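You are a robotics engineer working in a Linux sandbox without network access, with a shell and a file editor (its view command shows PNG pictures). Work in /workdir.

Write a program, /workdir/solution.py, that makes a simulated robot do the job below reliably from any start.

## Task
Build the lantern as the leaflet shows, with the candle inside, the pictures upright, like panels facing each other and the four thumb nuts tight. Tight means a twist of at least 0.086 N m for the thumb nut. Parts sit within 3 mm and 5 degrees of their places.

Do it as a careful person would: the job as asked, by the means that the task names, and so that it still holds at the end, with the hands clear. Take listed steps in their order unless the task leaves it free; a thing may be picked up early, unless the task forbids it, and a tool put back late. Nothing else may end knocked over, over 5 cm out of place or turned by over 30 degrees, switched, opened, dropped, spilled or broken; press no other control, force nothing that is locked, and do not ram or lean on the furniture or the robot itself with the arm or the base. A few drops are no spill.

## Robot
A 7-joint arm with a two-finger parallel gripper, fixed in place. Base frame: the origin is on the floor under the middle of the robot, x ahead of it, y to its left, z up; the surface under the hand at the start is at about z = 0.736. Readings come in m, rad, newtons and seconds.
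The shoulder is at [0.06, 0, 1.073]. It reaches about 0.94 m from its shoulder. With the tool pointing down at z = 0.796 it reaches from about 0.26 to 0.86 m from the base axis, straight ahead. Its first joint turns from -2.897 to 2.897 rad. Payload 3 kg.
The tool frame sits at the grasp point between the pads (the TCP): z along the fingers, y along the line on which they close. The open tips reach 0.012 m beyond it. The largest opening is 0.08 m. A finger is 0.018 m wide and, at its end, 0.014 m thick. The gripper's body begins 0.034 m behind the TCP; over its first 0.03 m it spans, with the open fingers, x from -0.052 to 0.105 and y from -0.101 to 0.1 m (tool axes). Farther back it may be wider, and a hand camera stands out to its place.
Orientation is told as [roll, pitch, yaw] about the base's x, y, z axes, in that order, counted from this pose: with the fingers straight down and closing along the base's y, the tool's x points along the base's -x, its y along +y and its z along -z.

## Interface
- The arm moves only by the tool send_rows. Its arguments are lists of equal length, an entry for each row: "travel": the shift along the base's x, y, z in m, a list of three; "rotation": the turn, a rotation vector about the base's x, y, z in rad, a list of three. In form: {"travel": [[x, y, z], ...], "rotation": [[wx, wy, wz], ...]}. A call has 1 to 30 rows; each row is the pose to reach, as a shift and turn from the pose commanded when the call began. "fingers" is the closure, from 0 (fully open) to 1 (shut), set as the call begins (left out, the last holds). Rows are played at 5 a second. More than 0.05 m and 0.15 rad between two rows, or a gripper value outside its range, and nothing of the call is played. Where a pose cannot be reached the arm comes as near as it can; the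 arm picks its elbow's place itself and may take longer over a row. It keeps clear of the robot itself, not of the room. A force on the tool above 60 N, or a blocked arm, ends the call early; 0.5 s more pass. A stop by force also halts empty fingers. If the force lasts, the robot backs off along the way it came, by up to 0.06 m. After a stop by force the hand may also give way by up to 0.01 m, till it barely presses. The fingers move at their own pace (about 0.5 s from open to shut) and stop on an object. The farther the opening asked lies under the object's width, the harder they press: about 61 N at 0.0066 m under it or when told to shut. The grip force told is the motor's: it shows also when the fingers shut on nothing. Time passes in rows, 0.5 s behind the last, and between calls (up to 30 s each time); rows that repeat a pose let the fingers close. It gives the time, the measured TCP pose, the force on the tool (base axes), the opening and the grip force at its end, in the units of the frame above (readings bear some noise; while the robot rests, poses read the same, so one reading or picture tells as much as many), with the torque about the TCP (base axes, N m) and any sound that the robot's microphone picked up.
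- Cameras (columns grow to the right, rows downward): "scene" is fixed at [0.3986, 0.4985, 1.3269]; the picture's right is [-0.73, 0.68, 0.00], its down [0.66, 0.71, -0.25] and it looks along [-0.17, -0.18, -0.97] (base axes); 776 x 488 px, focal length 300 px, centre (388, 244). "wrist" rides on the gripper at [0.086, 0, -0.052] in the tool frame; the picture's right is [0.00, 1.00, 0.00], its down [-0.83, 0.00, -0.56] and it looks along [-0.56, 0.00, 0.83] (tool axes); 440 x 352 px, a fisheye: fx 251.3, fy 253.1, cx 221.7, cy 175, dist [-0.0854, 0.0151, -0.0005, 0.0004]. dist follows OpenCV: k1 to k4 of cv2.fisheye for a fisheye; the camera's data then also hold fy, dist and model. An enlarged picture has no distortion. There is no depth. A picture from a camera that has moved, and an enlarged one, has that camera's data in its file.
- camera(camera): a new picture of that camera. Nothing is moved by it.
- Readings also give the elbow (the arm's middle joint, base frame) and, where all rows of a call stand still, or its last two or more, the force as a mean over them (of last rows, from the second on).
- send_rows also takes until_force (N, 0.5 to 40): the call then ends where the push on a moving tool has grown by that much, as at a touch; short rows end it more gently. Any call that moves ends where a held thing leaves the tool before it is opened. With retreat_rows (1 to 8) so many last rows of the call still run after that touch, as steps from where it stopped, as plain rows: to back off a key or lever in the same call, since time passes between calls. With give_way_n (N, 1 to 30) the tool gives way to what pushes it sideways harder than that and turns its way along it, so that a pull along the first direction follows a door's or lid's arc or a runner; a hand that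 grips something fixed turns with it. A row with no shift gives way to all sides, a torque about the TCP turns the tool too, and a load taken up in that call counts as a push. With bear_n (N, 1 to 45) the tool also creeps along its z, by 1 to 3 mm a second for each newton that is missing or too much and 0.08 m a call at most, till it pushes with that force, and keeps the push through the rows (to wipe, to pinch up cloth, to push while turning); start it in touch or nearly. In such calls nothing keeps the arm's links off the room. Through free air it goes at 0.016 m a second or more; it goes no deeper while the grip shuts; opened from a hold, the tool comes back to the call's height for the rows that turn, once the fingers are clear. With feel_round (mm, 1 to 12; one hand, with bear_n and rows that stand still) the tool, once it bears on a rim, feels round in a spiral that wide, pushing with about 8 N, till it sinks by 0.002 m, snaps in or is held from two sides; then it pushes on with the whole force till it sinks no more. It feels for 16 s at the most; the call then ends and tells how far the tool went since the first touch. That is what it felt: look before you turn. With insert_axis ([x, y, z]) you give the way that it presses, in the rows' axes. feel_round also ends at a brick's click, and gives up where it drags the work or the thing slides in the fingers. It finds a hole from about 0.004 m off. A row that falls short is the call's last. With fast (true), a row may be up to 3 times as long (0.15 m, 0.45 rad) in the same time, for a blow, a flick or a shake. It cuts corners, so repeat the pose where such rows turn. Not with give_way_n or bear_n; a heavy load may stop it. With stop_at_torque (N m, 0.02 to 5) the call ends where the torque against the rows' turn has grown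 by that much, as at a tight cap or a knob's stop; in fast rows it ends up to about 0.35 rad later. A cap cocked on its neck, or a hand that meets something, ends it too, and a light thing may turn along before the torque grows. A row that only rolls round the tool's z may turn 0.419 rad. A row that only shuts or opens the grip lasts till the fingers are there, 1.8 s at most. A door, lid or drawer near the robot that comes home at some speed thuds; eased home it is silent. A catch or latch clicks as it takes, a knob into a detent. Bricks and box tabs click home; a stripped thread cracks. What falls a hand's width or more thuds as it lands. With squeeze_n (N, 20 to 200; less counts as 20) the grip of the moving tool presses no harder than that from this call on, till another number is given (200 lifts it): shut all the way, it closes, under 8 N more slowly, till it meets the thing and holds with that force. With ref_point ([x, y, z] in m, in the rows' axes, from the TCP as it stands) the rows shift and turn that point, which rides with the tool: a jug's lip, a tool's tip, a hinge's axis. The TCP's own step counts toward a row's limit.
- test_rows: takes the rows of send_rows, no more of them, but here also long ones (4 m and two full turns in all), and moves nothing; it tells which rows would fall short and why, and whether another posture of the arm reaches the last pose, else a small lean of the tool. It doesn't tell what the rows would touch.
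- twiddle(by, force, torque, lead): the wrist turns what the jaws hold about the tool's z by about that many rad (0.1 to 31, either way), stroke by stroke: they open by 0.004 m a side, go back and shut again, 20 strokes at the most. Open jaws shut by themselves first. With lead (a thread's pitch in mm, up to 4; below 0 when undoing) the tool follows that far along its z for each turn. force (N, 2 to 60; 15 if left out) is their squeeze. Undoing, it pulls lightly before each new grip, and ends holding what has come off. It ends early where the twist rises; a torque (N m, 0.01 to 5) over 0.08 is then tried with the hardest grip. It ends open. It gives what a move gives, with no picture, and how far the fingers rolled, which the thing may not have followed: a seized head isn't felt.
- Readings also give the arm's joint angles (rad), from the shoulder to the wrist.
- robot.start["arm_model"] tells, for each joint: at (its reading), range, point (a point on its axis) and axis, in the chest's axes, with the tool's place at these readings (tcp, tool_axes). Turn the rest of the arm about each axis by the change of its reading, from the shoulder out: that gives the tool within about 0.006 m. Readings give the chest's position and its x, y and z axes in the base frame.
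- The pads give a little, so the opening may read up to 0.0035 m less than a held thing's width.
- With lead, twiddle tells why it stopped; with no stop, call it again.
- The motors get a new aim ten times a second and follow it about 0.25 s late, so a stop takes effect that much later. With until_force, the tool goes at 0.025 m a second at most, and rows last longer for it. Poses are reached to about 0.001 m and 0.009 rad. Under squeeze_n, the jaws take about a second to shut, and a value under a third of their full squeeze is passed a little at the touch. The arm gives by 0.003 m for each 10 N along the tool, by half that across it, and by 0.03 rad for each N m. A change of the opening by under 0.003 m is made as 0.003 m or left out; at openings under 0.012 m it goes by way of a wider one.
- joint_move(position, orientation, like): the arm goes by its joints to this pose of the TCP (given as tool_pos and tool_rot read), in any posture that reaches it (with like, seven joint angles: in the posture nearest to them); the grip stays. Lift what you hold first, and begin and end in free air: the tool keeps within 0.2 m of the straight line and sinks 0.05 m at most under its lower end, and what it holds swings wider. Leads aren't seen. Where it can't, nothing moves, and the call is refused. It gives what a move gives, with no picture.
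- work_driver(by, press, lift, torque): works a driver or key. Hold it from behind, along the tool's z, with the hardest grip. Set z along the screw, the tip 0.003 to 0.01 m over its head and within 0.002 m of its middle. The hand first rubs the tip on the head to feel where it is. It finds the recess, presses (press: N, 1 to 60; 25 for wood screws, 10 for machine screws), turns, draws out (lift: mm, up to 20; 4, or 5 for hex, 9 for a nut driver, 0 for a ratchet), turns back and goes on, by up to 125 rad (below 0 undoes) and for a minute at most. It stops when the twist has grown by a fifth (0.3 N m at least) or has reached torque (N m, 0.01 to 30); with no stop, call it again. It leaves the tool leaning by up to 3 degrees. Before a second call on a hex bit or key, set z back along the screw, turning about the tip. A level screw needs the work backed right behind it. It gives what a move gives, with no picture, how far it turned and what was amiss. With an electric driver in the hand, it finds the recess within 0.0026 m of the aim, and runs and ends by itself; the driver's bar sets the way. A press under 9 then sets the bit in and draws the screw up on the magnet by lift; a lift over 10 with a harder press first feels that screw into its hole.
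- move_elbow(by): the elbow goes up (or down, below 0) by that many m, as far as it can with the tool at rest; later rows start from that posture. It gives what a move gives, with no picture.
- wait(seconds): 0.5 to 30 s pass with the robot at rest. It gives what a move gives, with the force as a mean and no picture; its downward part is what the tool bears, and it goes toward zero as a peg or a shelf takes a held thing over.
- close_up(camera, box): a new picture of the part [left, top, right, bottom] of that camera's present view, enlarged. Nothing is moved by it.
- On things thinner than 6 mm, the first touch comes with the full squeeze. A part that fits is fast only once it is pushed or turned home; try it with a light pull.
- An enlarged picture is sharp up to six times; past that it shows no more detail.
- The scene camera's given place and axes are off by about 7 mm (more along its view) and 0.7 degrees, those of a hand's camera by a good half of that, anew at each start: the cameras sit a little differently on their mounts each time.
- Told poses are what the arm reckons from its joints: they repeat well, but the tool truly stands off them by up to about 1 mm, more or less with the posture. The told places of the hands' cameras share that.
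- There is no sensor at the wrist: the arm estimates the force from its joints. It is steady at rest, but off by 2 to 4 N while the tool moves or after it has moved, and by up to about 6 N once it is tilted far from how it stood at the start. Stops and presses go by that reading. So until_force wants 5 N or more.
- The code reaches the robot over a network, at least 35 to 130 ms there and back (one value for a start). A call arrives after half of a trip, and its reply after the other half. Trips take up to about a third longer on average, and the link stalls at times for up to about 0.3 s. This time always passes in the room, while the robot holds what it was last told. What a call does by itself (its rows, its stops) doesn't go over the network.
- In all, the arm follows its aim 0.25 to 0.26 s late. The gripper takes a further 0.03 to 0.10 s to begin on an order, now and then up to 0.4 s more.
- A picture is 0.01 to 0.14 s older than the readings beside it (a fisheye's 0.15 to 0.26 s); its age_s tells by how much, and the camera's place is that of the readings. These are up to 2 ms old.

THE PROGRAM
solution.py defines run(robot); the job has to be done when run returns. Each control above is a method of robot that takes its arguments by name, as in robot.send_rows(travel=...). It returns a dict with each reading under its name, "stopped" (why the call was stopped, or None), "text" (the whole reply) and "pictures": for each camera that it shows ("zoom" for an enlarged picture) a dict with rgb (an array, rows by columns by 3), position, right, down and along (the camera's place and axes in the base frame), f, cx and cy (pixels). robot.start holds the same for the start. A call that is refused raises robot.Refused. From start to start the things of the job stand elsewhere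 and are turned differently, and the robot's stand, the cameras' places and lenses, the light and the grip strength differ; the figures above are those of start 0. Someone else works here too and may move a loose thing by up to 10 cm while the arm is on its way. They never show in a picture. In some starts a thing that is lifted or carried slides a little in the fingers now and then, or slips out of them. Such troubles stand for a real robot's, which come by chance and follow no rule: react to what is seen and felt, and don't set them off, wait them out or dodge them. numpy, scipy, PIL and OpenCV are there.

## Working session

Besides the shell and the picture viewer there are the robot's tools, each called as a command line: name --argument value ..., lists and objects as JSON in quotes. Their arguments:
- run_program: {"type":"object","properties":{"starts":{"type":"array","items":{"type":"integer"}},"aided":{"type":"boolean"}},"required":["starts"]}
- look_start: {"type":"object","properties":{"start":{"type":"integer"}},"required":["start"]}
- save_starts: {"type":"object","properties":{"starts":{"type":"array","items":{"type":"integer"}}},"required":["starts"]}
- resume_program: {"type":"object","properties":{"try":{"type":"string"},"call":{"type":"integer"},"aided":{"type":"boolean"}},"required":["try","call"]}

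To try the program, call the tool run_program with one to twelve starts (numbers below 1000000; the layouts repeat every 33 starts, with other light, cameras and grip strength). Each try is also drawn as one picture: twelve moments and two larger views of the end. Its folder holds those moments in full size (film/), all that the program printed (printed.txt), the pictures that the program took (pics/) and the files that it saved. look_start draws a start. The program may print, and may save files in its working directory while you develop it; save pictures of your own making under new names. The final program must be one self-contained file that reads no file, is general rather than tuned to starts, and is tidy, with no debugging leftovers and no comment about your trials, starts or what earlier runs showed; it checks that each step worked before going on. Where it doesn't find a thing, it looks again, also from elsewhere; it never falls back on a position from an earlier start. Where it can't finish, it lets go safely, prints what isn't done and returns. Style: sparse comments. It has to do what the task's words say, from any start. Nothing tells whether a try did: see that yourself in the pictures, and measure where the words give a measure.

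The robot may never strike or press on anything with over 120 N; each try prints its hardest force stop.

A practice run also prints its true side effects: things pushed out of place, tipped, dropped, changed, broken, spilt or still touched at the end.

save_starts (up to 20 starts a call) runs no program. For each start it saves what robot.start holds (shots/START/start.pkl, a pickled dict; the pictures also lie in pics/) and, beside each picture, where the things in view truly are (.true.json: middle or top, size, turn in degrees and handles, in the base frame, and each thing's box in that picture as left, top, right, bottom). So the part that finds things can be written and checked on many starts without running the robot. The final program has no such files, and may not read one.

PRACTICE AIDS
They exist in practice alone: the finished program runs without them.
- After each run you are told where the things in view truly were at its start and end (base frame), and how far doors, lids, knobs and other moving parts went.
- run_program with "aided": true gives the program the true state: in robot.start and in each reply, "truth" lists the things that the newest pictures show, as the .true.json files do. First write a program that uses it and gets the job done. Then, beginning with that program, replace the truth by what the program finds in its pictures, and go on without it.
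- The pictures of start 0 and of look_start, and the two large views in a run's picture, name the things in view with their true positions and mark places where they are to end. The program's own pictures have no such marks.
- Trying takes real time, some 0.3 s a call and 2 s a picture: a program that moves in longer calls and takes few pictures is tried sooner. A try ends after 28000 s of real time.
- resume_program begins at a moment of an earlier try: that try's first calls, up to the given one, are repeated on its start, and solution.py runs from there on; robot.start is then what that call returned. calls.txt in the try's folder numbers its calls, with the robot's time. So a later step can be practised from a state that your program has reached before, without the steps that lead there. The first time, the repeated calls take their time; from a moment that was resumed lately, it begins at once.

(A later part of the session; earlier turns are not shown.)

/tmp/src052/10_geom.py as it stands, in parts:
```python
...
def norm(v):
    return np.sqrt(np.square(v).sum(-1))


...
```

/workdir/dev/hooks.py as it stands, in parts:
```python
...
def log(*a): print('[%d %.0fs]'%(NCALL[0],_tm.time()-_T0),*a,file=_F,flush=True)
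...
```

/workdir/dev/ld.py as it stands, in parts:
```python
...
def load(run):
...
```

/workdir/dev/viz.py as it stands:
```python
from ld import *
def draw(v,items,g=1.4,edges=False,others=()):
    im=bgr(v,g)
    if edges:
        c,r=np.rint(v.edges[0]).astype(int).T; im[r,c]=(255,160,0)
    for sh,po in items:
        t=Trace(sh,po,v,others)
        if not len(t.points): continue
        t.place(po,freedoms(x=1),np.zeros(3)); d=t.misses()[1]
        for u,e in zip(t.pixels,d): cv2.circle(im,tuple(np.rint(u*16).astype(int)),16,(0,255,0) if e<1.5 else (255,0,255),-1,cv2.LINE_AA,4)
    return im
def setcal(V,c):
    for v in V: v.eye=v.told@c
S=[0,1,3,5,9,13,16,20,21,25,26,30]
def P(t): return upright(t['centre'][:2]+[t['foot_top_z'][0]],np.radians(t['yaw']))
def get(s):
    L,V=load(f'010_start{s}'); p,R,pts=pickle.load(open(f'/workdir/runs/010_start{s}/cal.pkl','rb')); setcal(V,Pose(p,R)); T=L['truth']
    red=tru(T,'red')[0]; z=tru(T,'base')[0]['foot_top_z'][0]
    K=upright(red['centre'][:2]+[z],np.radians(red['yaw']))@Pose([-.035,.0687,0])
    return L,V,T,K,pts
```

```bash
cd /workdir && cat src/20_arm.py
```

```text
# ---------------------------------------------------------------- arm and hand camera

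SHOULDER = np.array([0.06, 0.0, 1.073])
TOOL_DOWN = np.diag([-1.0, 1.0, -1.0])
UPPER_ARM, FOREARM = 0.3266, 0.3928
ROLL_MIDDLE, ROLL_HALF = 0.785, 2.86
MOUNT = Pose([0.0862, 0, -0.0525], turn([0, -0.5969, 0]) @ turn(UP * QUARTER))


def tool_pose(p, yaw, lean=(0, 0, 0)):
    """The hand camera looks along yaw; lean is a rotation vector that tips the tool."""
    return Pose(p, turn(lean) @ turn(UP * yaw) @ TOOL_DOWN)


def middle_yaw(place):
    return bearing(place - SHOULDER) + ROLL_MIDDLE


def yaw_and_lean(tool):
    """Inverse of tool_pose, with the yaw on the branch that the last joint can reach."""
    lean = swing(-UP, tool.axis)
    yaw, middle = bearing(-(turn(-lean) @ tool.R)[:, 0]), middle_yaw(tool.p)
    return middle + wrap(yaw - middle), lean


def posture(tool):
    """With the elbow up: the wrist's frame, the elbow, the last joint's angle off mid range, the forearm's twist."""
    flange = tool.out([0, 0, -0.207])
    side = unit(flange - SHOULDER + 0.01 * UP)
    for _ in range(4):
        side = unit(side - (side @ tool.axis) * tool.axis)
        wrist, roll = flange - 0.088 * side, np.arctan2(-side @ tool.R[:, 1], -side @ tool.R[:, 0])
        span = wrist - SHOULDER
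        ahead, length = heading(bearing(span)), np.clip(norm(span), 0.1, UPPER_ARM + FOREARM - 1e-4)
        dip = np.arccos((FOREARM ** 2 + length ** 2 - UPPER_ARM ** 2) / (2 * FOREARM * length))
        slope = np.arctan2(span[2], span @ ahead) - dip
        forearm = np.cos(slope - 0.212) * ahead + np.sin(slope - 0.212) * UP
        over = unit(UP - forearm[2] * forearm + 0.05 * ahead)
        straight = forearm @ tool.axis > 0.96
        side = over if straight else forearm
    elbow = wrist - FOREARM * (np.cos(slope) * ahead + np.sin(slope) * UP)
    twist = 0 if straight else np.arctan2(abs(ahead[0] * tool.axis[1] - ahead[1] * tool.axis[0]), -over @ tool.axis)
    hinge = unit(np.cross(flange - wrist, tool.axis))
    return Pose(wrist, np.c_[forearm, hinge, np.cross(forearm, hinge)]), elbow, wrap(roll - ROLL_MIDDLE), twist


def effort(tool):
    """Grows from zero as the arm nears its limits, and is infinite beyond them."""
    wrist, _, roll, twist = posture(tool)
    stretch, roll_limit = norm(wrist.p - SHOULDER), ROLL_HALF - 0.12 if tool.axis[2] < -0.94 else 1.8
    if not 0.24 < stretch < 0.712 or abs(roll) > roll_limit or twist > 1.8 or norm((tool.p - SHOULDER)[:2]) < 0.29:
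        return np.inf
    return 10 * max(0, stretch - 0.675, 0.35 - stretch) + max(0, abs(roll) - roll_limit + 0.45) + max(0, twist - 1.5)


def within_reach(tool):
    for _ in range(3):
        excess = norm(posture(tool)[0].p - SHOULDER) - 0.716
        if excess > 0:
            tool = tool.shifted(-excess * heading(bearing(tool.p - SHOULDER)))
    return tool


def between(start, goal, step):
    """Poses that lead from start to goal, gently at both ends."""
    (yaw0, lean0), (yaw1, lean1) = yaw_and_lean(start), yaw_and_lean(goal)
    angle = np.hypot(yaw1 - yaw0, norm(lean1 - lean0))
    count = int(1.4 * max(norm(goal.p - start.p) / step, angle / 0.12)) + 1
    times = np.arange(1, count + 1) / count
    poses = [tool_pose(start.p + t * (goal.p - start.p), yaw0 + t * (yaw1 - yaw0), lean0 + t * (lean1 - lean0))
             for t in times - 0.08 * np.sin(2 * np.pi * times)]
    return [within_reach(pose) for pose in poses]


class View:
    """A pinhole picture with the pose of its camera."""

    def __init__(self, picture, correction=Pose()):
        self.rgb = np.ascontiguousarray(picture["rgb"], np.uint8)
        self.f = picture["f"]
        self.centre = np.array([picture["cx"], picture["cy"]]) - 0.5
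        axes = np.array([picture["right"], picture["down"], picture["along"]]).T
        self.told = Pose(picture["position"], Rotation.from_matrix(axes).as_matrix())
        self.eye = self.told @ correction
        self.tool = self.told @ MOUNT.inv()
        self.opening = 0.08

    def project(self, points):
        c = self.eye.into(points)
        return c[..., :2] / np.maximum(c[..., 2:], 1e-3) * self.f + self.centre

    def rays(self, pixels):
        flat = (np.asarray(pixels, float) - self.centre) / self.f
        return unit(np.concatenate([flat, np.ones_like(flat[..., :1])], -1)) @ self.eye.R.T

    def on_level(self, pixels, z):
        rays = self.rays(pixels)
        return self.eye.p + rays * (z - self.eye.p[2]) / np.minimum(rays[..., 2:], -1e-3)

    def covers(self, pixels, margin=1):
        return np.all((pixels >= margin) & (pixels <= np.array(self.rgb.shape[1::-1]) - 1 - margin), -1)

    def colours(self, points):
        column, row = np.moveaxis(np.clip(np.rint(self.project(points)), 0, len(self.rgb) - 1).astype(int), -1, 0)
        return self.smooth[row, column]

    def in_hand(self):
        """The same picture, placed in the tool's frame."""
        view = copy.copy(self)
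        view.eye, view.tool = self.tool.inv() @ self.eye, Pose()
        return view

    @cached_property
    def smooth(self):
        return cv2.GaussianBlur(self.rgb.astype(np.float32), (0, 0), 0.9)

    @cached_property
    def edges(self):
        """Edge points to a fraction of a pixel, and the angles of their normals."""
        image = np.sqrt(self.smooth + 60)
        gx, gy = cv2.Scharr(image, -1, 1, 0) / 32, cv2.Scharr(image, -1, 0, 1) / 32
        xx, xy, yy = (gx * gx).sum(2), (gx * gy).sum(2), (gy * gy).sum(2)
        strength = np.sqrt((xx + yy + np.hypot(xx - yy, 2 * xy)) / 2)
        at = np.argwhere(strength > max(0.04, 3.3 * np.percentile(strength, 25))).T
        peak, angle = strength[tuple(at)], np.arctan2(2 * xy, xx - yy)[tuple(at)] / 2
        step = np.array([np.sin(angle), np.cos(angle)])
        ahead, behind = (ndimage.map_coordinates(strength, at + s * step, order=1, cval=99) for s in (1, -1))
        keep = (peak > ahead) & (peak >= behind)
        ridges = np.zeros(strength.shape, np.uint8)
        ridges[tuple(at[:, keep])] = 1
        chain = cv2.connectedComponents(ridges)[1][tuple(at)]
        keep &= np.bincount(chain, peak)[chain] > 0.7
        shift = (ahead - behind)[keep] / (2 * (2 * peak - ahead - behind)[keep])
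        return (at[:, keep] + shift * step[:, keep]).T[:, ::-1], angle[keep]

    @cached_property
    def edge_maps(self):
        """For eight directions, each pixel's distance to the nearest such edge point and its number."""
        pixels, angle = self.edges
        column, row = np.rint(pixels).astype(int).T
        distance, number = [], []
        for direction in np.arange(8) * np.pi / 8:
            chosen = np.flatnonzero(np.abs(wrap(angle - direction, np.pi)) < 0.4)
            owner = np.full(self.rgb.shape[:2], -1, np.int32)
            owner[row[chosen], column[chosen]] = chosen
            far, label = cv2.distanceTransformWithLabels(np.uint8(owner < 0), cv2.DIST_L2, 5,
                                                         labelType=cv2.DIST_LABEL_PIXEL)
            distance.append(np.minimum(far, 999).astype(np.float16))
            number.append(np.r_[0, owner[owner >= 0]].astype(np.uint16)[label])
        return np.array(distance), np.array(number)


class Arm:
    def __init__(self, robot):
        self.robot = robot
        self.lens, self.model = robot.start["pictures"]["wrist"], robot.start["arm_model"]
        self.correction = Pose()
        self.note(robot.start)
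        self.aim = self.tool

    def note(self, reply):
        self.reply = reply
        self.tool = Pose(reply["tool_pos"], Rotation.from_euler("xyz", reply["tool_rot"]).as_matrix() @ TOOL_DOWN)
        self.opening = reply["grip_width"]

    def rows(self, poses):
        return dict(travel=[(q.p - self.aim.p).tolist() for q in poses],
                    rotation=[turn_of(q.R @ self.aim.R.T).tolist() for q in poses])

    def play(self, poses, **options):
        """Tells whether the arm met something on the way."""
        for i in range(0, len(poses), 30):
            batch = poses[i:i + 30]
            self.note(self.robot.send_rows(**self.rows(batch), **options))
            if self.reply["stopped"] or "leant" in self.reply["text"]:
                self.aim = self.tool
                return True
            self.aim = batch[-1]
        return False

    def move(self, *goals, step=0.04, rest=0, **options):
        poses = [pose for a, b in zip((self.aim,) + goals, goals) for pose in between(a, b, step)]
        return self.play(poses + poses[-1:] * rest, **options)

    def glide(self, *goals, step=0.04, rest=4, **options):
        """Moves through free air and comes to rest."""
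        stopped = self.move(*goals, step=step, rest=rest, **options)
        astray = norm(self.tool.p - self.aim.p) > 0.0025 or norm(turn_of(self.tool.R @ self.aim.R.T)) > 0.025
        if astray and not stopped:
            self.aim = self.locate()
            stopped = self.move(goals[-1], rest=4, **options)
        if stopped:
            raise Trouble("the arm was stopped on its way")

    def align(self, goal, point=(0, 0, 0), tolerance=0.0008):
        """Tries aims near the goal and keeps the one that puts this point of the tool best."""
        tried = []
        self.glide(goal, step=0.02)
        twist = turn_of(goal.R @ self.locate().R.T)
        if norm(twist) > 0.0075:
            self.glide(self.aim.turned(0.8 * twist), rest=8)
            self.locate()
        for gain in (1, 0.6, 0.6, 0.6, None):
            miss = self.tool.out(point) - goal.out(point)
            tried.append((norm(miss * [1, 1, 0.2]), self.aim))
            if tried[-1][0] < tolerance:
                return
            if norm(miss) > 0.015:
                raise Trouble("the arm falls short of its aim")
            self.glide(self.aim.shifted(-gain * miss) if gain else min(tried, key=lambda t: t[0])[1])
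            self.locate()

    def lower(self, z, force=9, step=0.02):
        """Goes straight down to about that height and tells how far it was held back."""
        drop = round(self.tool.p[2] - z, 3)
        start, z = self.aim, self.tool.p[2] - drop
        touched = self.move(start.raised(-drop), step=step, rest=3, until_force=force)
        short = self.locate().p[2] - z
        if touched or short > 0.0009:
            self.move(start.raised(round(short, 3) - drop), rest=2)
            self.locate()
        return short

    def wiggle(self, radius):
        """Rubs the held part round in a spiral while it presses lightly."""
        pressed = self.aim.raised(-0.0013)
        spiral = [pressed.shifted(radius * t ** 0.5 * heading(5 * np.pi * t)) for t in np.linspace(0, 1, 21)]
        self.play(spiral + spiral[:1] * 3)
        self.locate()

    def twiddle(self, by, force, torque, lead):
        """Turns what is between the jaws and tells whether that torque was reached."""
        self.note(self.robot.twiddle(by=float(by), force=force, torque=torque, lead=float(np.sign(by)) * lead * 1000))
        self.aim = self.locate()
        return "torque asked" in (self.reply["stopped"] or "")

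    def wrench(self):
        """A brisk clockwise turn till the pads slip; its inertia and a light push hold the work against it."""
        opening = self.opening
        self.shut(40)
        push = round(self.reply["finger_force"] * 1e-4, 3)
        steps = [(0, 1), (0, 1), (0, 1), (0.38, 1), (0.41, 1), (0.425, 1), (0.435, 0.5), (0.445, 0)]
        if self.play([self.aim.turned(-UP * angle).raised(-push * share) for angle, share in steps]):
            raise Trouble("the last turn was cut short")
        self.open_to(opening)

    def elbow_is_up(self):
        return norm(self.reply["elbow"] - posture(self.tool)[1]) < 0.1

    def raise_elbow(self):
        if not self.elbow_is_up():
            with contextlib.suppress(self.robot.Refused):
                self.note(self.robot.move_elbow(by=0.2))

    def marks(self, angles):
        """Where three points that ride with the tool are at these joint angles."""
        pose, model = Pose(), self.model
        for axis, point, angle in zip(np.array(model["axis"]), np.array(model["point"]), angles - model["at"]):
            pose = pose @ Pose().turned(axis * angle, point)
        return pose.out(np.eye(3)).ravel()

    def square_elbow(self):
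        """Swings the elbow to where posture() has it, with the tool in place."""
        reply, angles = self.reply, np.array(self.reply["joint angles"])
        if norm(reply["elbow"] - posture(self.tool)[1]) < 0.015:
            return
        kept, bounds = self.marks(angles), np.clip([angles - 0.7, angles + 0.7], *np.transpose(self.model["range"]))
        like = least_squares(lambda q: np.r_[self.marks(q) - kept, 0.02 * q[2]], bounds.mean(0), bounds=bounds).x
        with contextlib.suppress(self.robot.Refused):
            self.note(self.robot.joint_move(position=reply["tool_pos"], orientation=reply["tool_rot"],
                                            like=like.tolist()))
            self.aim = self.locate()
        if self.reply["stopped"]:
            raise Trouble("the arm was stopped on its way")

    def untwist(self):
        """Takes up the plain posture; a forearm that is caught behind the stand's pole folds up to pass it."""
        ahead = bearing(self.tool.p - SHOULDER)
        if self.elbow_is_up() and ahead < 1.7:
            return
        yaw = min(float(ahead), 1.4)
        try:
            self.note(self.robot.joint_move(position=(SHOULDER + 0.44 * heading(yaw) + 0.05 * UP).tolist(),
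                                            orientation=[0, 0, yaw], like=[yaw, -0.35, 0, 2.35, 0, 1.15, 0]))
        except self.robot.Refused:
            offset = self.tool.p - SHOULDER
            way = [(ahead, norm(offset[:2]), offset[2], yaw_and_lean(self.tool)[0] - ahead),
                   (3.3, 0.46, 0.1, 0), (3.3, 0.1, 0.42, 0), (yaw, 0.1, 0.42, 0), (yaw, 0.44, 0.05, 0)]
            self.play([tool_pose(SHOULDER + radius * heading(angle) + z * UP, angle + roll)
                       for a, b in zip(way, way[1:]) for angle, radius, z, roll in np.linspace(a, b, 36)])
        self.aim = self.locate()
        self.raise_elbow()

    def open_to(self, width):
        self.move(self.aim, rest=2, fingers=max(0, 1 - width / 0.08))

    def shut(self, squeeze):
        self.move(self.aim, rest=5, fingers=1, squeeze_n=squeeze)

    def lens_pixel(self, flat):
        radius = norm(flat) + 1e-9
        angle = np.arctan(radius)
        bent = angle * (1 + sum(k * angle ** (2 * i + 2) for i, k in enumerate(self.lens["dist"])))
        return flat * bent / radius * [self.lens["f"], self.lens["fy"]] + [self.lens["cx"], self.lens["cy"]]

    def shoot(self, box):
        reply = self.robot.close_up(camera="wrist", box=[int(b) for b in box])
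        view = View(reply["pictures"]["zoom"], self.correction)
        view.opening = self.opening
        self.tool = view.tool
        return view

    def locate(self):
        """A picture tells the tool's pose more finely than the readings do."""
        return self.shoot([180, 120, 260, 200]).tool

    def look(self, points, margin=0.01):
        """An enlarged picture of the hand camera that shows these points."""
        c = (self.tool @ MOUNT @ self.correction).into(np.atleast_2d(points))
        depth = np.maximum(c[:, 2:], 0.03)
        low, high = ((c[:, :2] - margin) / depth).min(0), ((c[:, :2] + margin) / depth).max(0)
        middle, half = (low + high) / 2, np.maximum((high - low) / 2, 0.14)
        k = np.array([self.lens_pixel(middle + half * s) for s in grid([-1, 1], [-1, 1])])
        left, top = np.clip([k[:2, 0].max(), k[::2, 1].max()], 0, [400, 312])
        right, bottom = np.clip([k[2:, 0].min(), k[1::2, 1].min()], [left + 30, top + 30], [440, 352])
        return self.shoot(np.round([left, top, right, bottom]))
```

```bash
cd /workdir && cat dev/tr.py dev/tx.py; timeout 100 python3 dev/tx.py 053_start1185 340 346 700; echo; timeout 100 python3 dev/tx.py 053_start1185 386 390 700;  echo; timeout 100 python3 dev/tx.py 053_start1185 891 901 600
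```

```text
import pickle,sys,numpy as np
d=pickle.load(open('/workdir/runs/%s/log.pkl'%sys.argv[1],'rb')); name=sys.argv[2]
a,b=(int(sys.argv[3]),int(sys.argv[4])) if len(sys.argv)>3 else (0,99999)
last={}
for c,T in d['truths']:
    for x in T:
        if name in x['name']:
            v=np.r_[np.array(x['centre'])*1e3,x.get('yaw',0) or 0]
            if x['name'] not in last or np.abs(v-last[x['name']]).max()>1.5:
                last[x['name']]=v
                if a<=c<=b: print(c,x['name'],v.round(1).tolist(),x.get('size'))
import pickle,sys,re
d=pickle.load(open('/workdir/runs/%s/log.pkl'%sys.argv[1],'rb'))
a,b=int(sys.argv[2]),int(sys.argv[3])
for c,t in d['texts']:
    if a<=c<=b:
        t=re.sub(r'chest.*','',t); t=re.sub(r'\s+',' ',t)
        print(c,t[:int(sys.argv[4]) if len(sys.argv)>4 else 420])
340 time: 596.9 tool_pos: [0.3466, -0.5754, 0.8937] tool_rot: [-0.002, -0.004, -0.173] contact_force: [-0.8, -0.6, 2.9] mean force: [-0.95, -0.75, 2.77] ft_torque: [0.16, -0.11, 0.03] grip_width: 0.02 finger_force: 0.0 joint angles: [-1.171, 0.497, 0.068, 1.855, -0.044, 0.787, -0.909] elbow: [0.1519, -0.2031, 1.312] joints allow a turn about the tool's z of: [3.491, -3.316] 
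342 time: 599.0 tool_pos: [0.3465, -0.575, 0.8936] tool_rot: [0.0, -0.004, -0.173] contact_force: [-0.6, -0.1, 2.0] mean force: [-0.94, 0.64, 2.5] ft_torque: [0.34, -0.07, -0.02] grip_width: 0.0059 finger_force: 20.2 joint angles: [-1.173, 0.497, 0.068, 1.855, -0.042, 0.789, -0.909] elbow: [0.1519, -0.2031, 1.312] joints allow a turn about the tool's z of: [3.491, -3.316] 
344 time: 600.5 tool_pos: [0.3539, -0.5673, 0.8934] tool_rot: [0.0, -0.004, -0.169] contact_force: [-0.1, 3.9, 3.3] ft_torque: [-0.04, -0.04, -0.05] grip_width: 0.0059 finger_force: 21.0 joint angles: [-1.159, 0.489, 0.07, 1.869, -0.044, 0.782, -0.897] elbow: [0.1541, -0.2001, 1.3139] joints allow a turn about the tool's z of: [3.491, -3.316] stopped in row 2: the force on the tool changed by as much as was asked; the commanded pose now lies on the row's line, as far along as the tool got
346 time: 602.0 tool_pos: [0.3524, -0.5689, 0.8933] tool_rot: [0.0, -0.004, -0.173] contact_force: [-2.4, 0.8, 2.8] mean force: [-1.99, 1.26, 2.87] ft_torque: [-0.23, -0.13, 0.01] grip_width: 0.0159 finger_force: 0.1 joint angles: [-1.161, 0.49, 0.07, 1.866, -0.042, 0.784, -0.897] elbow: [0.1529, -0.2011, 1.313] joints allow a turn about the tool's z of: [3.491, -3.316] 

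386 time: 671.4 tool_pos: [0.4051, -0.5948, 0.8924] tool_rot: [0.0, 0.006, -0.766] contact_force: [-2.6, 5.2, 2.3] mean force: [-2.64, 5.22, 2.39] ft_torque: [-0.24, -0.05, 0.03] grip_width: 0.0059 finger_force: 20.8 joint angles: [-1.154, 0.63, 0.127, 1.634, -0.099, 0.888, -0.222] elbow: [0.1721, -0.226, 1.28] joints allow a turn about the tool's z of: [2.793, -3.84] 
388 time: 672.4 tool_pos: [0.4056, -0.5991, 0.8966] tool_rot: [-0.002, 0.002, -0.766] contact_force: [0.3, -0.2, 2.3] mean force: [0.27, -0.11, 1.82] ft_torque: [-0.04, 0.18, -0.13] grip_width: 0.0 finger_force: 16.6 joint angles: [-1.154, 0.634, 0.127, 1.616, -0.099, 0.899, -0.223] elbow: [0.172, -0.2273, 1.2791] joints allow a turn about the tool's z of: [2.793, -3.84] stopped in row 3: the held thing left the tool; the commanded pose is now the measured one
390 time: 673.9 tool_pos: [0.4055, -0.599, 0.8964] tool_rot: [-0.002, 0.002, -0.766] contact_force: [0.4, -0.3, 2.3] mean force: [0.39, -0.29, 2.24] ft_torque: [-0.07, 0.19, -0.14] grip_width: 0.01 finger_force: 0.1 joint angles: [-1.154, 0.634, 0.127, 1.618, -0.099, 0.897, -0.223] elbow: [0.172, -0.2273, 1.2791] joints allow a turn about the tool's z of: [2.793, -3.84] 

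891 time: 1471.5 tool_pos: [0.3887, -0.5975, 0.8932] tool_rot: [0.019, 0.0, 1.344] contact_force: [1.2, 1.8, 3.5] mean force: [0.64, 1.36, 3.57] ft_torque: [0.08, 0.46, -0.15] grip_width: 0.0056 finger_force: 20.6 joint angles: [-1.002, 0.614, -0.075, 1.655, 0.037, 0.888, -2.429] elbow: [0.189, -0.2132, 1.284] joints allow a turn about the tool's z of: [4.887, -1.745] 
893 time: 1472.8 tool_pos: [0.3925, -0.6012, 0.8933] tool_rot: [0.023, 0.0, 1.342] contact_force: [-0.5, -0.7, 3.1] ft_torque: [-0.06, 0.07, -0.04] grip_width: 0.0059 finger_force: 21.4 joint angles: [-0.998, 0.63, -0.075, 1.627, 0.033, 0.902, -2.424] elbow: [0.1909, -0.2161, 1.2801] joints allow a turn about the tool's z of: [4.887, -1.571] stopped in row 1: the force on the tool changed by as much as was asked; the commanded pose now lies on the row's line, as far along as the tool got
895 time: 1474.3 tool_pos: [0.3934, -0.6014, 0.8934] tool_rot: [0.012, 0.0, 1.346] contact_force: [1.3, -0.7, -0.3] mean force: [1.0, -0.8, 0.43] ft_torque: [-0.13, 0.23, 0.1] grip_width: 0.0148 finger_force: 0.0 joint angles: [-1.004, 0.627, -0.07, 1.632, 0.042, 0.892, -2.433] elbow: [0.19, -0.216, 1.2811] joints allow a turn about the tool's z of: [4.887, -1.571] 
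896 time: 1475.9 tool_pos: [0.3919, -0.6009, 0.9082] tool_rot: [0.023, -0.019, 1.342] contact_force: [-1.7, -0.8, -13.1] mean force: [-1.72, -0.59, -12.59] ft_torque: [0.6, 0.39, -0.13] grip_width: 0.0155 finger_force: 0.0 joint angles: [-1.009, 0.611, -0.068, 1.611, 0.044, 0.951, -2.433] elbow: [0.1879, -0.213, 1.285] joints allow a turn about the tool's z of: [4.887, -1.571] 
897 time: 1478.7 tool_pos: [0.3923, -0.6009, 1.1004] tool_rot: [0.023, -0.019, 1.342] contact_force: [-0.1, 1.2, -10.9] mean force: [-0.23, 0.92, -10.73] ft_torque: [0.51, 0.64, -0.05] grip_width: 0.0155 finger_force: 0.0 joint angles: [-1.007, 0.45, -0.075, 1.361, 0.03, 1.36, -2.424] elbow: [0.168, -0.1819, 1.3222] joints allow a turn about the tool's z of: [4.712, -1.222] 
899 time: 1480.4 tool_pos: [0.393, -0.6016, 1.1061] tool_rot: [0.021, -0.002, 1.342] contact_force: [-1.0, -0.7, -13.1] mean force: [-1.14, -0.6, -12.43] ft_torque: [0.86, 0.41, -0.03] grip_width: 0.0159 finger_force: 0.0 joint angles: [-1.002, 0.443, -0.077, 1.363, 0.019, 1.351, -2.419] elbow: [0.1681, -0.1801, 1.3231] joints allow a turn about the tool's z of: [4.712, -1.222] 
900 time: 1486.7 tool_pos: [0.3736, -0.483, 1.1168] tool_rot: [0.0, 0.099, -0.637] contact_force: [-0.1, -0.4, -11.0] mean force: [-0.27, -0.37, -11.11] ft_torque: [-0.16, -0.9, -0.05] grip_width: 0.0159 finger_force: 0.1 joint angles: [-0.744, 0.115, -0.255, 1.791, -0.007, 1.332, -0.358] elbow: [0.131, -0.0941, 1.378] joints allow a turn about the tool's z of: [2.443, -3.316] 
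```

```bash
cd /workdir && timeout 100 python3 dev/tx.py 053_start1176 350 354 700; echo; timeout 100 python3 dev/tx.py 053_start1176 414 418 700; timeout 100 python3 dev/tr.py 053_start1176 base | head -40
```

```text
350 time: 619.6 tool_pos: [0.3529, -0.4201, 0.8781] tool_rot: [0.0, -0.004, 0.175] contact_force: [-2.7, 1.4, 1.6] mean force: [-1.81, 0.11, 1.57] ft_torque: [-0.24, -0.28, 0.1] grip_width: 0.0058 finger_force: 40.3 joint angles: [-0.613, 0.229, -0.34, 2.358, 0.145, 0.572, -1.239] elbow: [0.165, -0.1069, 1.3631] joints allow a turn about the tool's z of: [3.84, -2.443] 
352 time: 620.9 tool_pos: [0.3528, -0.4238, 0.8781] tool_rot: [0.0, -0.002, 0.173] contact_force: [-1.3, -4.7, 0.5] ft_torque: [0.27, 0.05, -0.11] grip_width: 0.0058 finger_force: 40.0 joint angles: [-0.614, 0.236, -0.34, 2.347, 0.145, 0.576, -1.243] elbow: [0.1661, -0.109, 1.3622] joints allow a turn about the tool's z of: [3.84, -2.443] stopped in row 1: the force on the tool changed by as much as was asked; the commanded pose now lies on the row's line, as far along as the tool got
354 time: 622.4 tool_pos: [0.3542, -0.4232, 0.878] tool_rot: [0.0, -0.002, 0.173] contact_force: [-1.0, -1.1, 0.2] mean force: [-1.52, -1.34, 0.22] ft_torque: [0.08, -0.05, -0.03] grip_width: 0.0158 finger_force: 0.1 joint angles: [-0.614, 0.237, -0.34, 2.346, 0.147, 0.578, -1.239] elbow: [0.1669, -0.1091, 1.362] joints allow a turn about the tool's z of: [3.84, -2.443] 

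414 time: 732.7 tool_pos: [0.3526, -0.423, 0.878] tool_rot: [-0.002, -0.005, -0.094] contact_force: [-4.2, -1.4, 0.9] mean force: [-4.3, 0.49, 2.05] ft_torque: [0.61, -0.39, 0.2] grip_width: 0.0058 finger_force: 39.4 joint angles: [-0.564, 0.237, -0.391, 2.351, 0.173, 0.572, -0.995] elbow: [0.169, -0.1062, 1.3619] joints allow a turn about the tool's z of: [3.665, -2.793] 
416 time: 735.5 tool_pos: [0.3746, -0.4608, 0.8778] tool_rot: [-0.002, -0.007, -0.094] contact_force: [1.9, -2.5, -1.1] ft_torque: [0.1, -0.02, 0.08] grip_width: 0.0058 finger_force: 40.4 joint angles: [-0.597, 0.342, -0.372, 2.194, 0.213, 0.634, -1.026] elbow: [0.1911, -0.125, 1.3448] joints allow a turn about the tool's z of: [3.665, -2.793] stopped in row 3: the force on the tool changed by as much as was asked; the commanded pose now lies on the row's line, as far along as the tool got
418 time: 737.0 tool_pos: [0.3753, -0.4598, 0.8779] tool_rot: [0.0, -0.005, -0.095] contact_force: [0.3, -0.1, -0.8] mean force: [0.26, -0.11, -0.96] ft_torque: [-0.04, -0.16, -0.08] grip_width: 0.0158 finger_force: 0.0 joint angles: [-0.597, 0.34, -0.37, 2.194, 0.213, 0.634, -1.025] elbow: [0.1911, -0.125, 1.3448] joints allow a turn about the tool's z of: [3.665, -2.793] 
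1 lantern base [574.0, -431.0, 812.0, -86.0] [0.14, 0.14, 0.162]
76 lantern base [532.0, -460.0, 812.0, -102.0] [0.14, 0.14, 0.162]
90 lantern base [484.0, -469.0, 812.0, -92.0] [0.14, 0.14, 0.162]
92 lantern base [481.0, -470.0, 812.0, -91.0] [0.14, 0.14, 0.162]
108 lantern base [439.0, -448.0, 812.0, -71.0] [0.14, 0.14, 0.162]
122 lantern base [421.0, -462.0, 812.0, -84.0] [0.14, 0.14, 0.162]
136 lantern base [416.0, -460.0, 812.0, -80.0] [0.14, 0.14, 0.162]
138 lantern base [413.0, -462.0, 812.0, -80.0] [0.14, 0.14, 0.162]
352 lantern base [413.0, -466.0, 812.0, -80.0] [0.14, 0.14, 0.162]
416 lantern base [435.0, -501.0, 812.0, -79.0] [0.14, 0.14, 0.162]
```

```bash
cd /workdir && cat dev/sf.py dev/hooks.py | head -150; ls runs/053_start1185 | head; cat dev/sum.sh
```

```text
"""sf.py RUN ids... [RUN ids...]: draws logged fits (vN = plain view N, sN = start pose of fit N, eN with edges) into v/a.png"""
from viz import *
ims=[];lab=[]
for a in sys.argv[1:]:
    if 'start' in a: L,V=load(a); continue
    if a[0]=='v': ims.append(bgr(V[int(a[1:])],1.4)); lab.append(a+' c%d'%V[int(a[1:])].meta['call']); continue
    f=L['fits'][int(a.strip('se'))]
    for n in f['views']:
        v=V[n].in_hand() if f['hand'] else V[n]
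        ims.append(draw(v,[(globals()[f['shape']] if f['shape'] else pads_shape(.016),Pose(*f['start' if 's' in a else 'pose']))],float(os.environ.get('G',1.4)),'e' in a,others=[(globals()[s],Pose(p,R)) for s,p,R in f['others']])); lab.append('#%s v%d %.2f'%(a,n,f['share']))
mont(ims,min(int(os.environ.get('C',4)),len(ims)),'/workdir/v/a.png',float(os.environ.get('Z',1 if len(ims)<=4 else .9)),lab)


import pickle as _pk, time as _tm, traceback as _tb, sys as _sys
np.set_printoptions(suppress=True,linewidth=200,precision=4)
TRUTH=[[]]; LOG=[]; FITS=[]; TAG=['']; _F=open('log.txt','w'); _T0=_tm.time(); NCALL=[0]; EXTRA={}
SHAPES=dict(BASE=BASE,POST=POST,ROOF=ROOF,CANDLE=CANDLE,NUT=NUT,PANEL=PANEL,RACK=RACK,FULL_RACK=FULL_RACK)
SHAPES.update({k:v for k,v in list(globals().items()) if isinstance(v,Shape)})
def log(*a): print('[%d %.0fs]'%(NCALL[0],_tm.time()-_T0),*a,file=_F,flush=True)
def mm(v): return np.round(np.array(v)*1e3,1).tolist()
def tru(T,n): return [x for x in T if n in x['name']]
_shoot=Arm.shoot
def _sh(self,box):
    v=_shoot(self,box); v.n=len(LOG)
    LOG.append(dict(jpg=cv2.imencode('.jpg',v.rgb,[cv2.IMWRITE_JPEG_QUALITY,97,cv2.IMWRITE_JPEG_SAMPLING_FACTOR,cv2.IMWRITE_JPEG_SAMPLING_FACTOR_444])[1],f=v.f,cx=v.centre[0]+.5,cy=v.centre[1]+.5,position=v.told.p,right=v.told.R[:,0],down=v.told.R[:,1],along=v.told.R[:,2],opening=v.opening,tag=TAG[0],call=NCALL[0],box=list(box)))
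    EXTRA['cal']=(self.correction.p,self.correction.R)
    return v
Arm.shoot=_sh
def _nm(s): return next((k for k,v in SHAPES.items() if v is s),None)
_fit=fit
def fit(shape,pose,views,free,others=(),pivot=(0,0,0),**k):
    r=_fit(shape,pose,views,free,others,pivot,**k); who=_sys._getframe(1).f_code.co_name
    if 'measure_base' in _sys._getframe(1).f_code.co_qualname: who='measure_base'
    if shape is FULL_RACK and len(views)>7: log('  rackshare %.2f'%r[1])
    if len(views)<8 and not who.startswith('<') and who!='find_rack':
        FITS.append(dict(shape=_nm(shape),start=(pose.p,pose.R),pose=(r[0].p,r[0].R),share=r[1],views=[v.n for v in views],hand=norm(views[0].tool.p)==0,who=who,free=free,pivot=pivot,k=k,others=[(_nm(s),p.p,p.R) for s,p in others]))
        if who!='measure_base' or r[1]>.3: log('  fit#%d'%(len(FITS)-1),who,_nm(shape),'%.2f'%r[1],mm(r[0].out(pivot)-pose.out(pivot)),mm(turn_of(r[0].R@pose.R.T)))
    return r
class _Spy:
    def __init__(s,r):
        s._r=r; s.start=dict(r.start)
        if 'arm_model' not in s.start: s.start['arm_model']=_pk.load(open('/workdir/shots/0/start.pkl','rb'))['arm_model']
        if 'wrist' not in s.start.get('pictures',{}): s.start['pictures']={'wrist':_pk.load(open('/workdir/shots/0/start.pkl','rb'))['pictures']['wrist']}
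    def __getattr__(s,n):
        f=getattr(s._r,n)
        if n in('start','Refused'): return f
        def g(**k):
            NCALL[0]+=1; r=f(**k)
            if r.get('truth'): TRUTH[0]=r['truth']; EXTRA.setdefault('truths',[]).append((NCALL[0],r['truth']))
            if 'tool_pos' in r:
                o={a:(round(b,3) if isinstance(b,float) else b) for a,b in k.items() if a not in('travel','rotation','like','position','orientation')}
                if (r['stopped'] and 'as much as was asked' not in r['stopped']) or n!='send_rows' or 'squeeze_n' in o or 'bear_n' in o: log('   ',n,o,'stop:',(r['stopped'] or '')[:(50 if 'until_force' in k else 250)],'F',r['contact_force'],'T',r['ft_torque'],'w',r['grip_width'],r['text'].split(']]')[-1][:400].replace('\n',' ') if not r['stopped'] and n!='twiddle' else '')
                for key in r:
                    if key not in('stopped','text','time','tool_pos','tool_rot','contact_force','mean force','ft_torque','grip_width','finger_force','joint angles','elbow','truth','pictures','chest position','chest axes','strokes') and not key.startswith(('joints allow','stopped')): log('    KEY',key,r[key])
                if abs(r['joint angles'][2])>1.0: log('    q',r['joint angles'])
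                EXTRA.setdefault('texts',[]).append((NCALL[0],r['text']))
            return r
        return g
def _trace(cls,name,show=None):
    if not hasattr(cls,name): return
    f=getattr(cls,name)
    def g(self,*a,**k):
        if not show: log(name,*[x.name for x in a if isinstance(x,Thing)])
        try: r=f(self,*a,**k)
        except Exception as e:
            if not hasattr(e,'seen'): log('TROUBLE',name,e if isinstance(e,Trouble) else 'BUG '+_tb.format_exc()); e.seen=1
            raise
        if show: show(self,r,*a,**k)
        return r
    setattr(cls,name,g)
for _c in (Builder,Hand,Scene):
    for _n,_v in list(vars(_c).items()):
        if callable(_v) and _n not in('shapes','room','add','travel','plan','sense_grip','measure_base','__init__','load','free_spots','move','match','taken','sightings','let_go','withdraw','take_one','gaps','plan_standing','plan_move','lift','occupant','measure_stud','insert','plan_lying','later_room','stands','shadows','look_at_base','steps','check','centre_on','follow_lantern','measure','loose','measure_grooves','target','slide_in','release','free_hand','move_one','survey','run_down','beside_base','match_any_turn','looks_like_nut','candidates','handles','start_thread','inspect'): _trace(_c,_n)
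def _s(self,r,goal,point=(0,0,0),tolerance=1):
    if tolerance<.0007: log('    ALIGNED tool-axes',mm((self.tool.out(point)-goal.out(point))@goal.R),mm(turn_of(self.tool.R@goal.R.T)@goal.R)); self._g=(goal,point)
_trace(Arm,'align',_s)
def _m(self,r,z,*g,**k): log('    LOWER short %.1f at %.1f'%(r*1e3,(self.tool.p[2]-z)*1e3),self.reply['contact_force'])
_trace(Arm,'lower',_m)
def _f(self,r,*g,**k):
    if hasattr(self,'_g'): goal,points=self._g; log('    WIGGLED',g,mm((self.tool.out(points)-goal.out(points))@goal.R))
_trace(Arm,'wiggle',_f)
def _sg(self,r,*a):
    t=self.held; T=tru(TRUTH[0],t.name)
    if not T: return
    x=min(T,key=lambda x:norm(t.middle-x['centre']))
    log('    GRIP',t.name,'mid',mm(self.grip.out(t.shape.middle)),'true-est',mm((x['centre']-t.middle)@self.arm.tool.R))
_trace(Hand,'sense_grip',_sg)
_trace(Builder,'centre_on',lambda s,r,*a: log('    GAP',mm(r)))
_trace(Scene,'sightings',lambda s,r,t,rest,per,z: log('    sight',t.name,'tilt %.1f dz %.3f'%(rest.tilt,z-s.z),[round(float(x[1]),2) for x in r]))
_trace(Scene,'inspect',lambda s,r,t,g: log('    inspect',t.name,mm(g.out(t.shape.middle)),'%.2f'%r[1],'err',mm(min([norm(r[0].out(t.shape.middle)-x['centre']) for x in tru(TRUTH[0],t.name)],default=0))))
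def _mt(s,r,t,*a):
    if _sys._getframe(2).f_code.co_name in('look_again','__init__'): log('    match',t.name,'%.2f'%r[1],mm(r[0].out(t.shape.middle)-t.middle))
_trace(Scene,'match',_mt)
def _dump(sc):
    d=dict(vars(sc)); d.pop('arm'); d.pop('views',0)
    class P(_pk.Pickler):
        def persistent_id(s,o): return _nm(o) if isinstance(o,Shape) else o.__name__ if any(o is c for c in (Thing,Pose,Chart)) else None
    with open('ck%d.pkl'%NCALL[0],'wb') as f: P(f).dump((d,sc.arm.correction,sc.arm.aim,{k:v for k,v in sc.arm.lens.items() if k!='rgb'}))
def restore(robot,run,call):
    class U(_pk.Unpickler):
        def persistent_load(s,n): return globals()[n]
    d,cal,aim,lens=U(open('/workdir/runs/%s/ck%d.pkl'%(run,call),'rb')).load()
    a=Arm(robot); a.correction,a.aim,a.lens=cal,aim,lens; sc=Scene.__new__(Scene); vars(sc).update(d); sc.arm=a; NCALL[0]=call
    return Builder(a,sc)
def _ck(cls,name):
    f=getattr(cls,name)
    def g(self,*a,**k):
        _dump(self.scene); r=f(self,*a,**k); _dump(self.scene); return r
    setattr(cls,name,g)
for _n in('install','screw_on','bring_base','tighten'): _ck(Builder,_n)
def _p(self,r,thing,*a,**k):
    log('  plan',thing.name,None if not r else 'tilt %.2f/%.2f clear %.3f/%.3f'%(np.pi-(thing.pose@r[0]).tilt,np.pi-(r[1]@r[0]).tilt,*[self.scene.room(thing).clearance(t@r[0],WIDTH[thing.shape]+.01) for t in(thing.pose,r[1])]))
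_trace(Hand,'plan',_p)
_si=Scene.__init__
def _init(self,arm):
    _si(self,arm); T=arm.robot.start.get('truth')
    log('scene z %.4f'%self.z,'nuts',len(self.nuts),'cal',mm(arm.correction.p),mm(turn_of(arm.correction.R)))
    EXTRA['scene']=dict(z=self.z,middle=self.middle,facing=self.facing,fixed=self.fixed,inland=np.float32(self.inland),things=[(t.name,_nm(t.shape),t.pose.p,t.pose.R) for t in self.things])
    if T: log('errors',[(t.name,round(float(1e3*min([norm(t.middle-x['centre']) for x in tru(T,t.name)],default=0)),1))[1] for t in self.things])
Scene.__init__=_init
_run=run
def main(robot): _run(robot)
def run(robot):
    try: main(_Spy(robot))
    except Exception as e: log(_tb.format_exc()); print('EXC',repr(e))
    finally: _pk.dump(dict(views=LOG,fits=FITS,truth=robot.start.get('truth'),**EXTRA),open('log.pkl','wb'))

_wr=Arm.wrench
def _w(self):
    def rel():
        T=TRUTH[0]; ro=tru(T,'roof')
        if not ro: return np.zeros(2)
        n=min(tru(T,'nut'),key=lambda x:norm(self.tool.p-x['centre'])); return np.array([ro[0]['yaw']-n['yaw'],ro[0]['yaw']])
    a=rel(); q=self.reply['joint angles'][6]; _wr(self); self.locate(); log('    WRENCH nut/roof',(rel()-a+180)%360-180,'q7',q)
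Arm.wrench=_w

_sq=Arm.square_elbow
def _q(self):
    e=lambda:round(1e3*norm(self.reply['elbow']-posture(self.tool)[1])); a,q,t=e(),self.reply['joint angles'],self.reply['time']; _sq(self)
    if a>=15: log('    SQUARE',a,e(),'dq %.2f dt %.1f q6 %.2f'%(np.abs(np.subtract(q,self.reply['joint angles'])).max(),self.reply['time']-t,q[5]))
Arm.square_elbow=_q
calls.txt
ck1010.pkl
ck1241.pkl
ck1348.pkl
ck1420.pkl
ck1529.pkl
ck1624.pkl
ck375.pkl
ck417.pkl
ck42.pkl
#!/bin/sh
cd /workdir
grep -E "TROUBLE|BUG|left the tool|leant|heard|force on" runs/$1_*/log.txt | grep -v "was stopped on its way" | sed "s/runs.$1_start//; s/.log.txt//; s/the commanded pose.*//; s/ *send_rows.*stop: stopped//; s/ [0-9]*s\]/]/" | cut -c1-150
for d in runs/$1_*; do echo ${d##*start} $(grep WRENCH $d/log.txt | sed 's/.*nut\/roof//; s/q7.*//; s/[. ]\+/ /g' | tr '\n' ' ') sq $(grep -c SQUARE $d/log.txt) $(grep SQUARE $d/log.txt | awk '$5>12||$9>3{printf "%s>%s(%s,%ss,%s) ",$4,$5,$7,$9,$11}'); done
```

```bash
cd /workdir && cat > dev/vc.py <<'E'
import pickle,sys
d=pickle.load(open('/workdir/runs/%s/log.pkl'%sys.argv[1],'rb'))
a,b=int(sys.argv[2]),int(sys.argv[3])
print([(i,v['call'],v['box']) for i,v in enumerate(d['views']) if a<=v['call']<=b])
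E
python3 dev/vc.py 053_start1185 884 903; python3 dev/vc.py 053_start1185 383 390
grep -h "squeeze_n': 200" runs/04[2-9]*/log.txt runs/05*/log.txt | head -2
python3 - <<'E'
import pickle,glob,re
import numpy as np
out={}
for f in sorted(glob.glob('/workdir/runs/04[2-9]*/log.pkl')+glob.glob('/workdir/runs/05*/log.pkl')):
    s=f.split('start')[1].split('/')[0]
    if s in out: continue
    try: d=pickle.load(open(f,'rb'))
    except Exception as e: continue
    v=[float(m.group(1)) for c,t in d.get('texts',[]) for m in [re.search(r'finger_force: ([\d.]+)',t)] if m]
    if v: out[s]=max(v)
print(sorted(out.values()))
E
```

```text
[(373, 886, [np.float64(0.0), np.float64(29.0), np.float64(265.0), np.float64(218.0)]), (374, 888, [180, 120, 260, 200]), (375, 890, [180, 120, 260, 200]), (376, 892, [180, 120, 260, 200]), (377, 894, [180, 120, 260, 200]), (378, 898, [180, 120, 260, 200]), (379, 901, [45, 25, 235, 215]), (380, 902, [208, 25, 398, 215]), (381, 903, [125, 140, 319, 325])]
[(158, 383, [180, 120, 260, 200]), (159, 385, [180, 120, 260, 200]), (160, 387, [180, 120, 260, 200]), (161, 389, [180, 120, 260, 200])]
[72 218s]     send_rows {'fingers': 1, 'squeeze_n': 200} stop:  F [2.2, 1.4, 0.9] T [-0.17, 0.24, 0.09] w 0.0171 
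[91 247s]     send_rows {'fingers': 1, 'squeeze_n': 200} stop:  F [0.7, -0.3, 0.4] T [-0.09, 0.04, 0.09] w 0.0235 
[0.2, 21.7, 21.7, 23.8, 23.8, 23.8, 24.9, 26.9, 27.8, 27.9, 28.9, 29.0, 29.6, 29.9, 30.8, 30.9, 30.9, 30.9, 31.9, 32.7, 34.9, 35.9, 36.7, 37.9, 40.6, 40.8, 41.7, 41.9, 42.6, 42.7, 43.7, 43.8, 43.9, 47.8, 49.0, 51.7, 53.9, 54.6, 54.9, 55.2, 55.9, 56.0, 56.9, 59.1, 59.8, 59.8, 62.7, 62.8, 63.8, 63.9, 64.0, 65.0]
```

```bash
cd /workdir/dev && timeout 200 python3 sf.py 053_start1185 v373 v375 v376 v377 v378 v381 v160 v161
```

```text
(no output)
```

View /workdir/v/a.png

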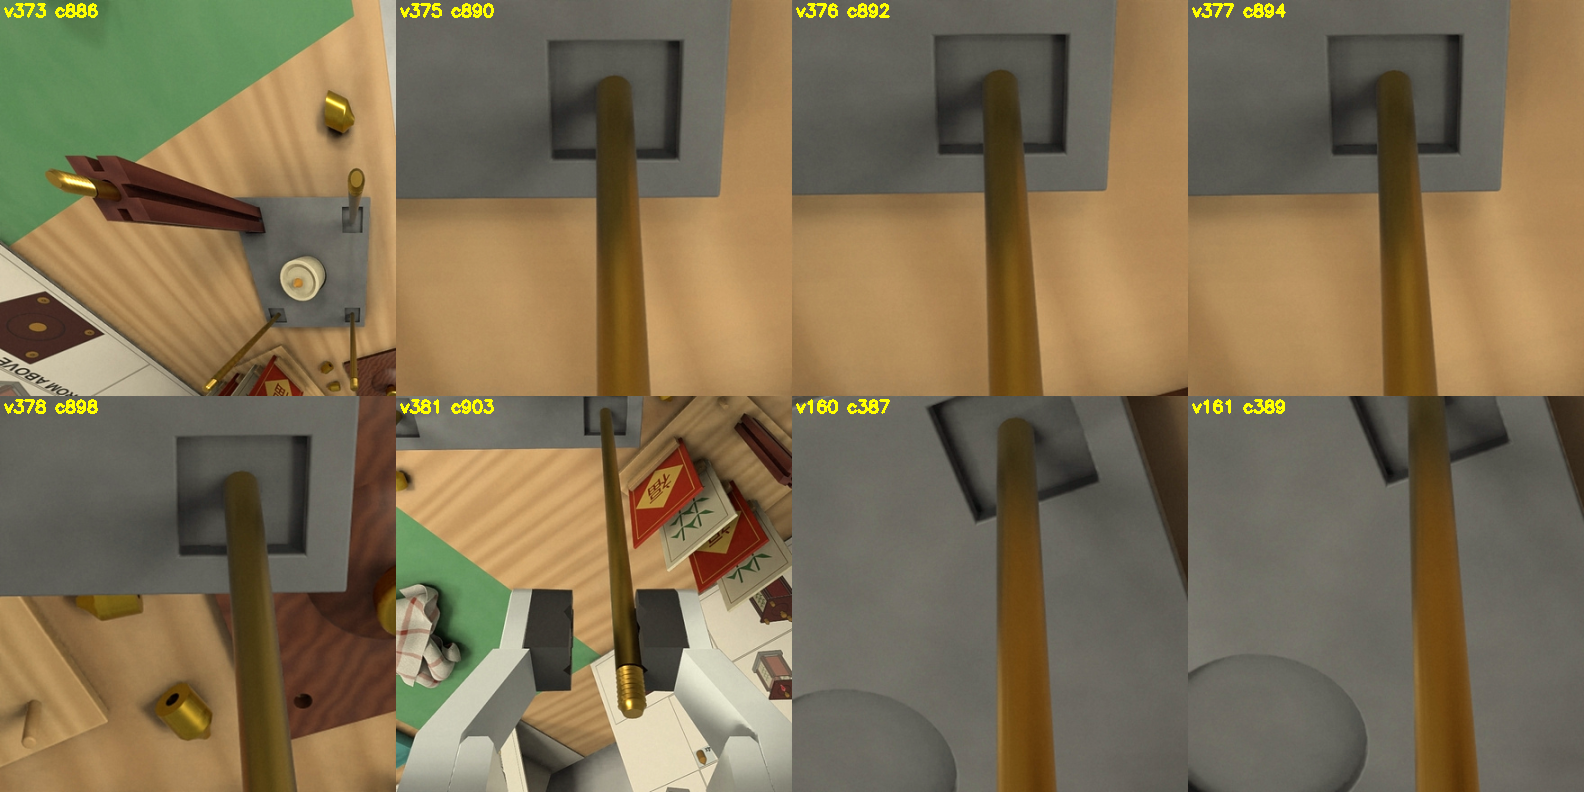

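```bash
cd /workdir && cat > dev/pulls.py <<'E'
import pickle,glob,re,sys
import numpy as np
for f in sorted(glob.glob('/workdir/runs/%s_*/log.pkl'%sys.argv[1])):
    d=pickle.load(open(f,'rb')); T=d['texts']; out=[]
    def val(t,k): return np.array(eval(re.search(k+r': (\[.*?\]|[\d.]+)',t).group(1)))
    B=[(c,x) for c,L in d['truths'] for x in L if 'base' in x['name']]
    for i,(c,t) in enumerate(T[:-1]):
        if .005<val(t,'grip_width')<.0065 and val(t,'finger_force')>10 and val(T[i-1][1],'finger_force')<5:
            p=val(t,'tool_pos'); q=val(T[i+1][1],'tool_pos'); b=[x for k,x in B if k<=c+1][-1]
            o=(p-b['centre'])[:2]; s=(q-p)[:2]
            ang=np.degrees(np.arccos(o@s/np.linalg.norm(o)/np.linalg.norm(s)))
            yaw=val(t,'tool_rot')[2]; a2=np.degrees(np.arccos(abs(np.array([-np.sin(yaw),np.cos(yaw)])@s)/np.linalg.norm(s)))
            out.append('%d:%.0fmm/%.0f°/j%.0f%s'%(c,1e3*np.linalg.norm(s),ang,a2,'!STOP' if 'stopped' in T[i+1][1] else ''))
            ff=val(t,'finger_force')
    print(f.split('/')[-2],ff if out else '',' '.join(out))
E
timeout 300 python3 dev/pulls.py 053
```

```text
053_start1130 20.8 95:60mm/25°/j20 113:60mm/89°/j46 127:12mm/142°/j83
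053_start1134 23.4 138:60mm/157°/j22 155:61mm/59°/j16 169:40mm/105°/j15 186:11mm/93°/j57 200:11mm/89°/j15
053_start1135 54.5 172:59mm/23°/j69 186:59mm/166°/j77 200:39mm/73°/j62 214:11mm/140°/j84 447:10mm/147°/j42
053_start1136 26.1 49:22mm/161°/j19 171:56mm/33°/j34 189:58mm/31°/j14 210:57mm/166°/j45 230:59mm/133°/j17 249:11mm/42°/j4 263:11mm/87°/j49 326:60mm/87°/j63 340:11mm/88°/j78
053_start1161 53.9 129:60mm/28°/j17 144:60mm/147°/j41 158:60mm/128°/j23 172:40mm/91°/j0 186:25mm/84°/j67 200:12mm/94°/j19
053_start1164 48.2 103:59mm/33°/j77 119:59mm/158°/j52 135:39mm/125°/j20
053_start1175 43.0 186:60mm/37°/j38 201:61mm/27°/j41 217:39mm/46°/j29 233:25mm/67°/j52
053_start1176 39.4 74:58mm/35°/j79 88:57mm/145°/j80 106:58mm/45°/j90 120:40mm/109°/j63 134:11mm/99°/j54 350:4mm/123°/j12!STOP 414:44mm/155°/j36!STOP
053_start1180 32.1 122:60mm/14°/j74 137:60mm/25°/j81 154:12mm/117°/j56
053_start1185 21.3 99:24mm/30°/j45 120:9mm/175°/j25 141:11mm/47°/j73 256:59mm/43°/j17 272:59mm/79°/j35 286:58mm/32°/j77 300:59mm/158°/j38 314:60mm/91°/j61 328:11mm/45°/j0 342:11mm/79°/j34!STOP 384:59mm/149°/j74 427:60mm/141°/j8 441:58mm/154°/j56 455:24mm/155°/j35 495:59mm/41°/j64 513:59mm/38°/j52 529:61mm/143°/j37 543:40mm/140°/j80 559:10mm/11°/j34 575:59mm/170°/j55 591:59mm/26°/j48 605:38mm/67°/j52 619:11mm/92°/j48 658:59mm/10°/j49 674:61mm/161°/j42 691:26mm/81°/j83 707:13mm/91°/j89 835:59mm/159°/j69 851:7mm/146°/j11!STOP 891:5mm/167°/j31!STOP 1019:57mm/171°/j81 1033:59mm/152°/j88 1047:11mm/104°/j59 1145:59mm/49°/j79 1297:59mm/5°/j9 1432:60mm/135°/j89 1452:59mm/164°/j44 1470:12mm/49°/j64 1541:9mm/144°/j81 1663:59mm/34°/j26
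053_start1204 59.0 122:60mm/30°/j76 138:60mm/25°/j70 152:59mm/32°/j77 166:39mm/127°/j82
```

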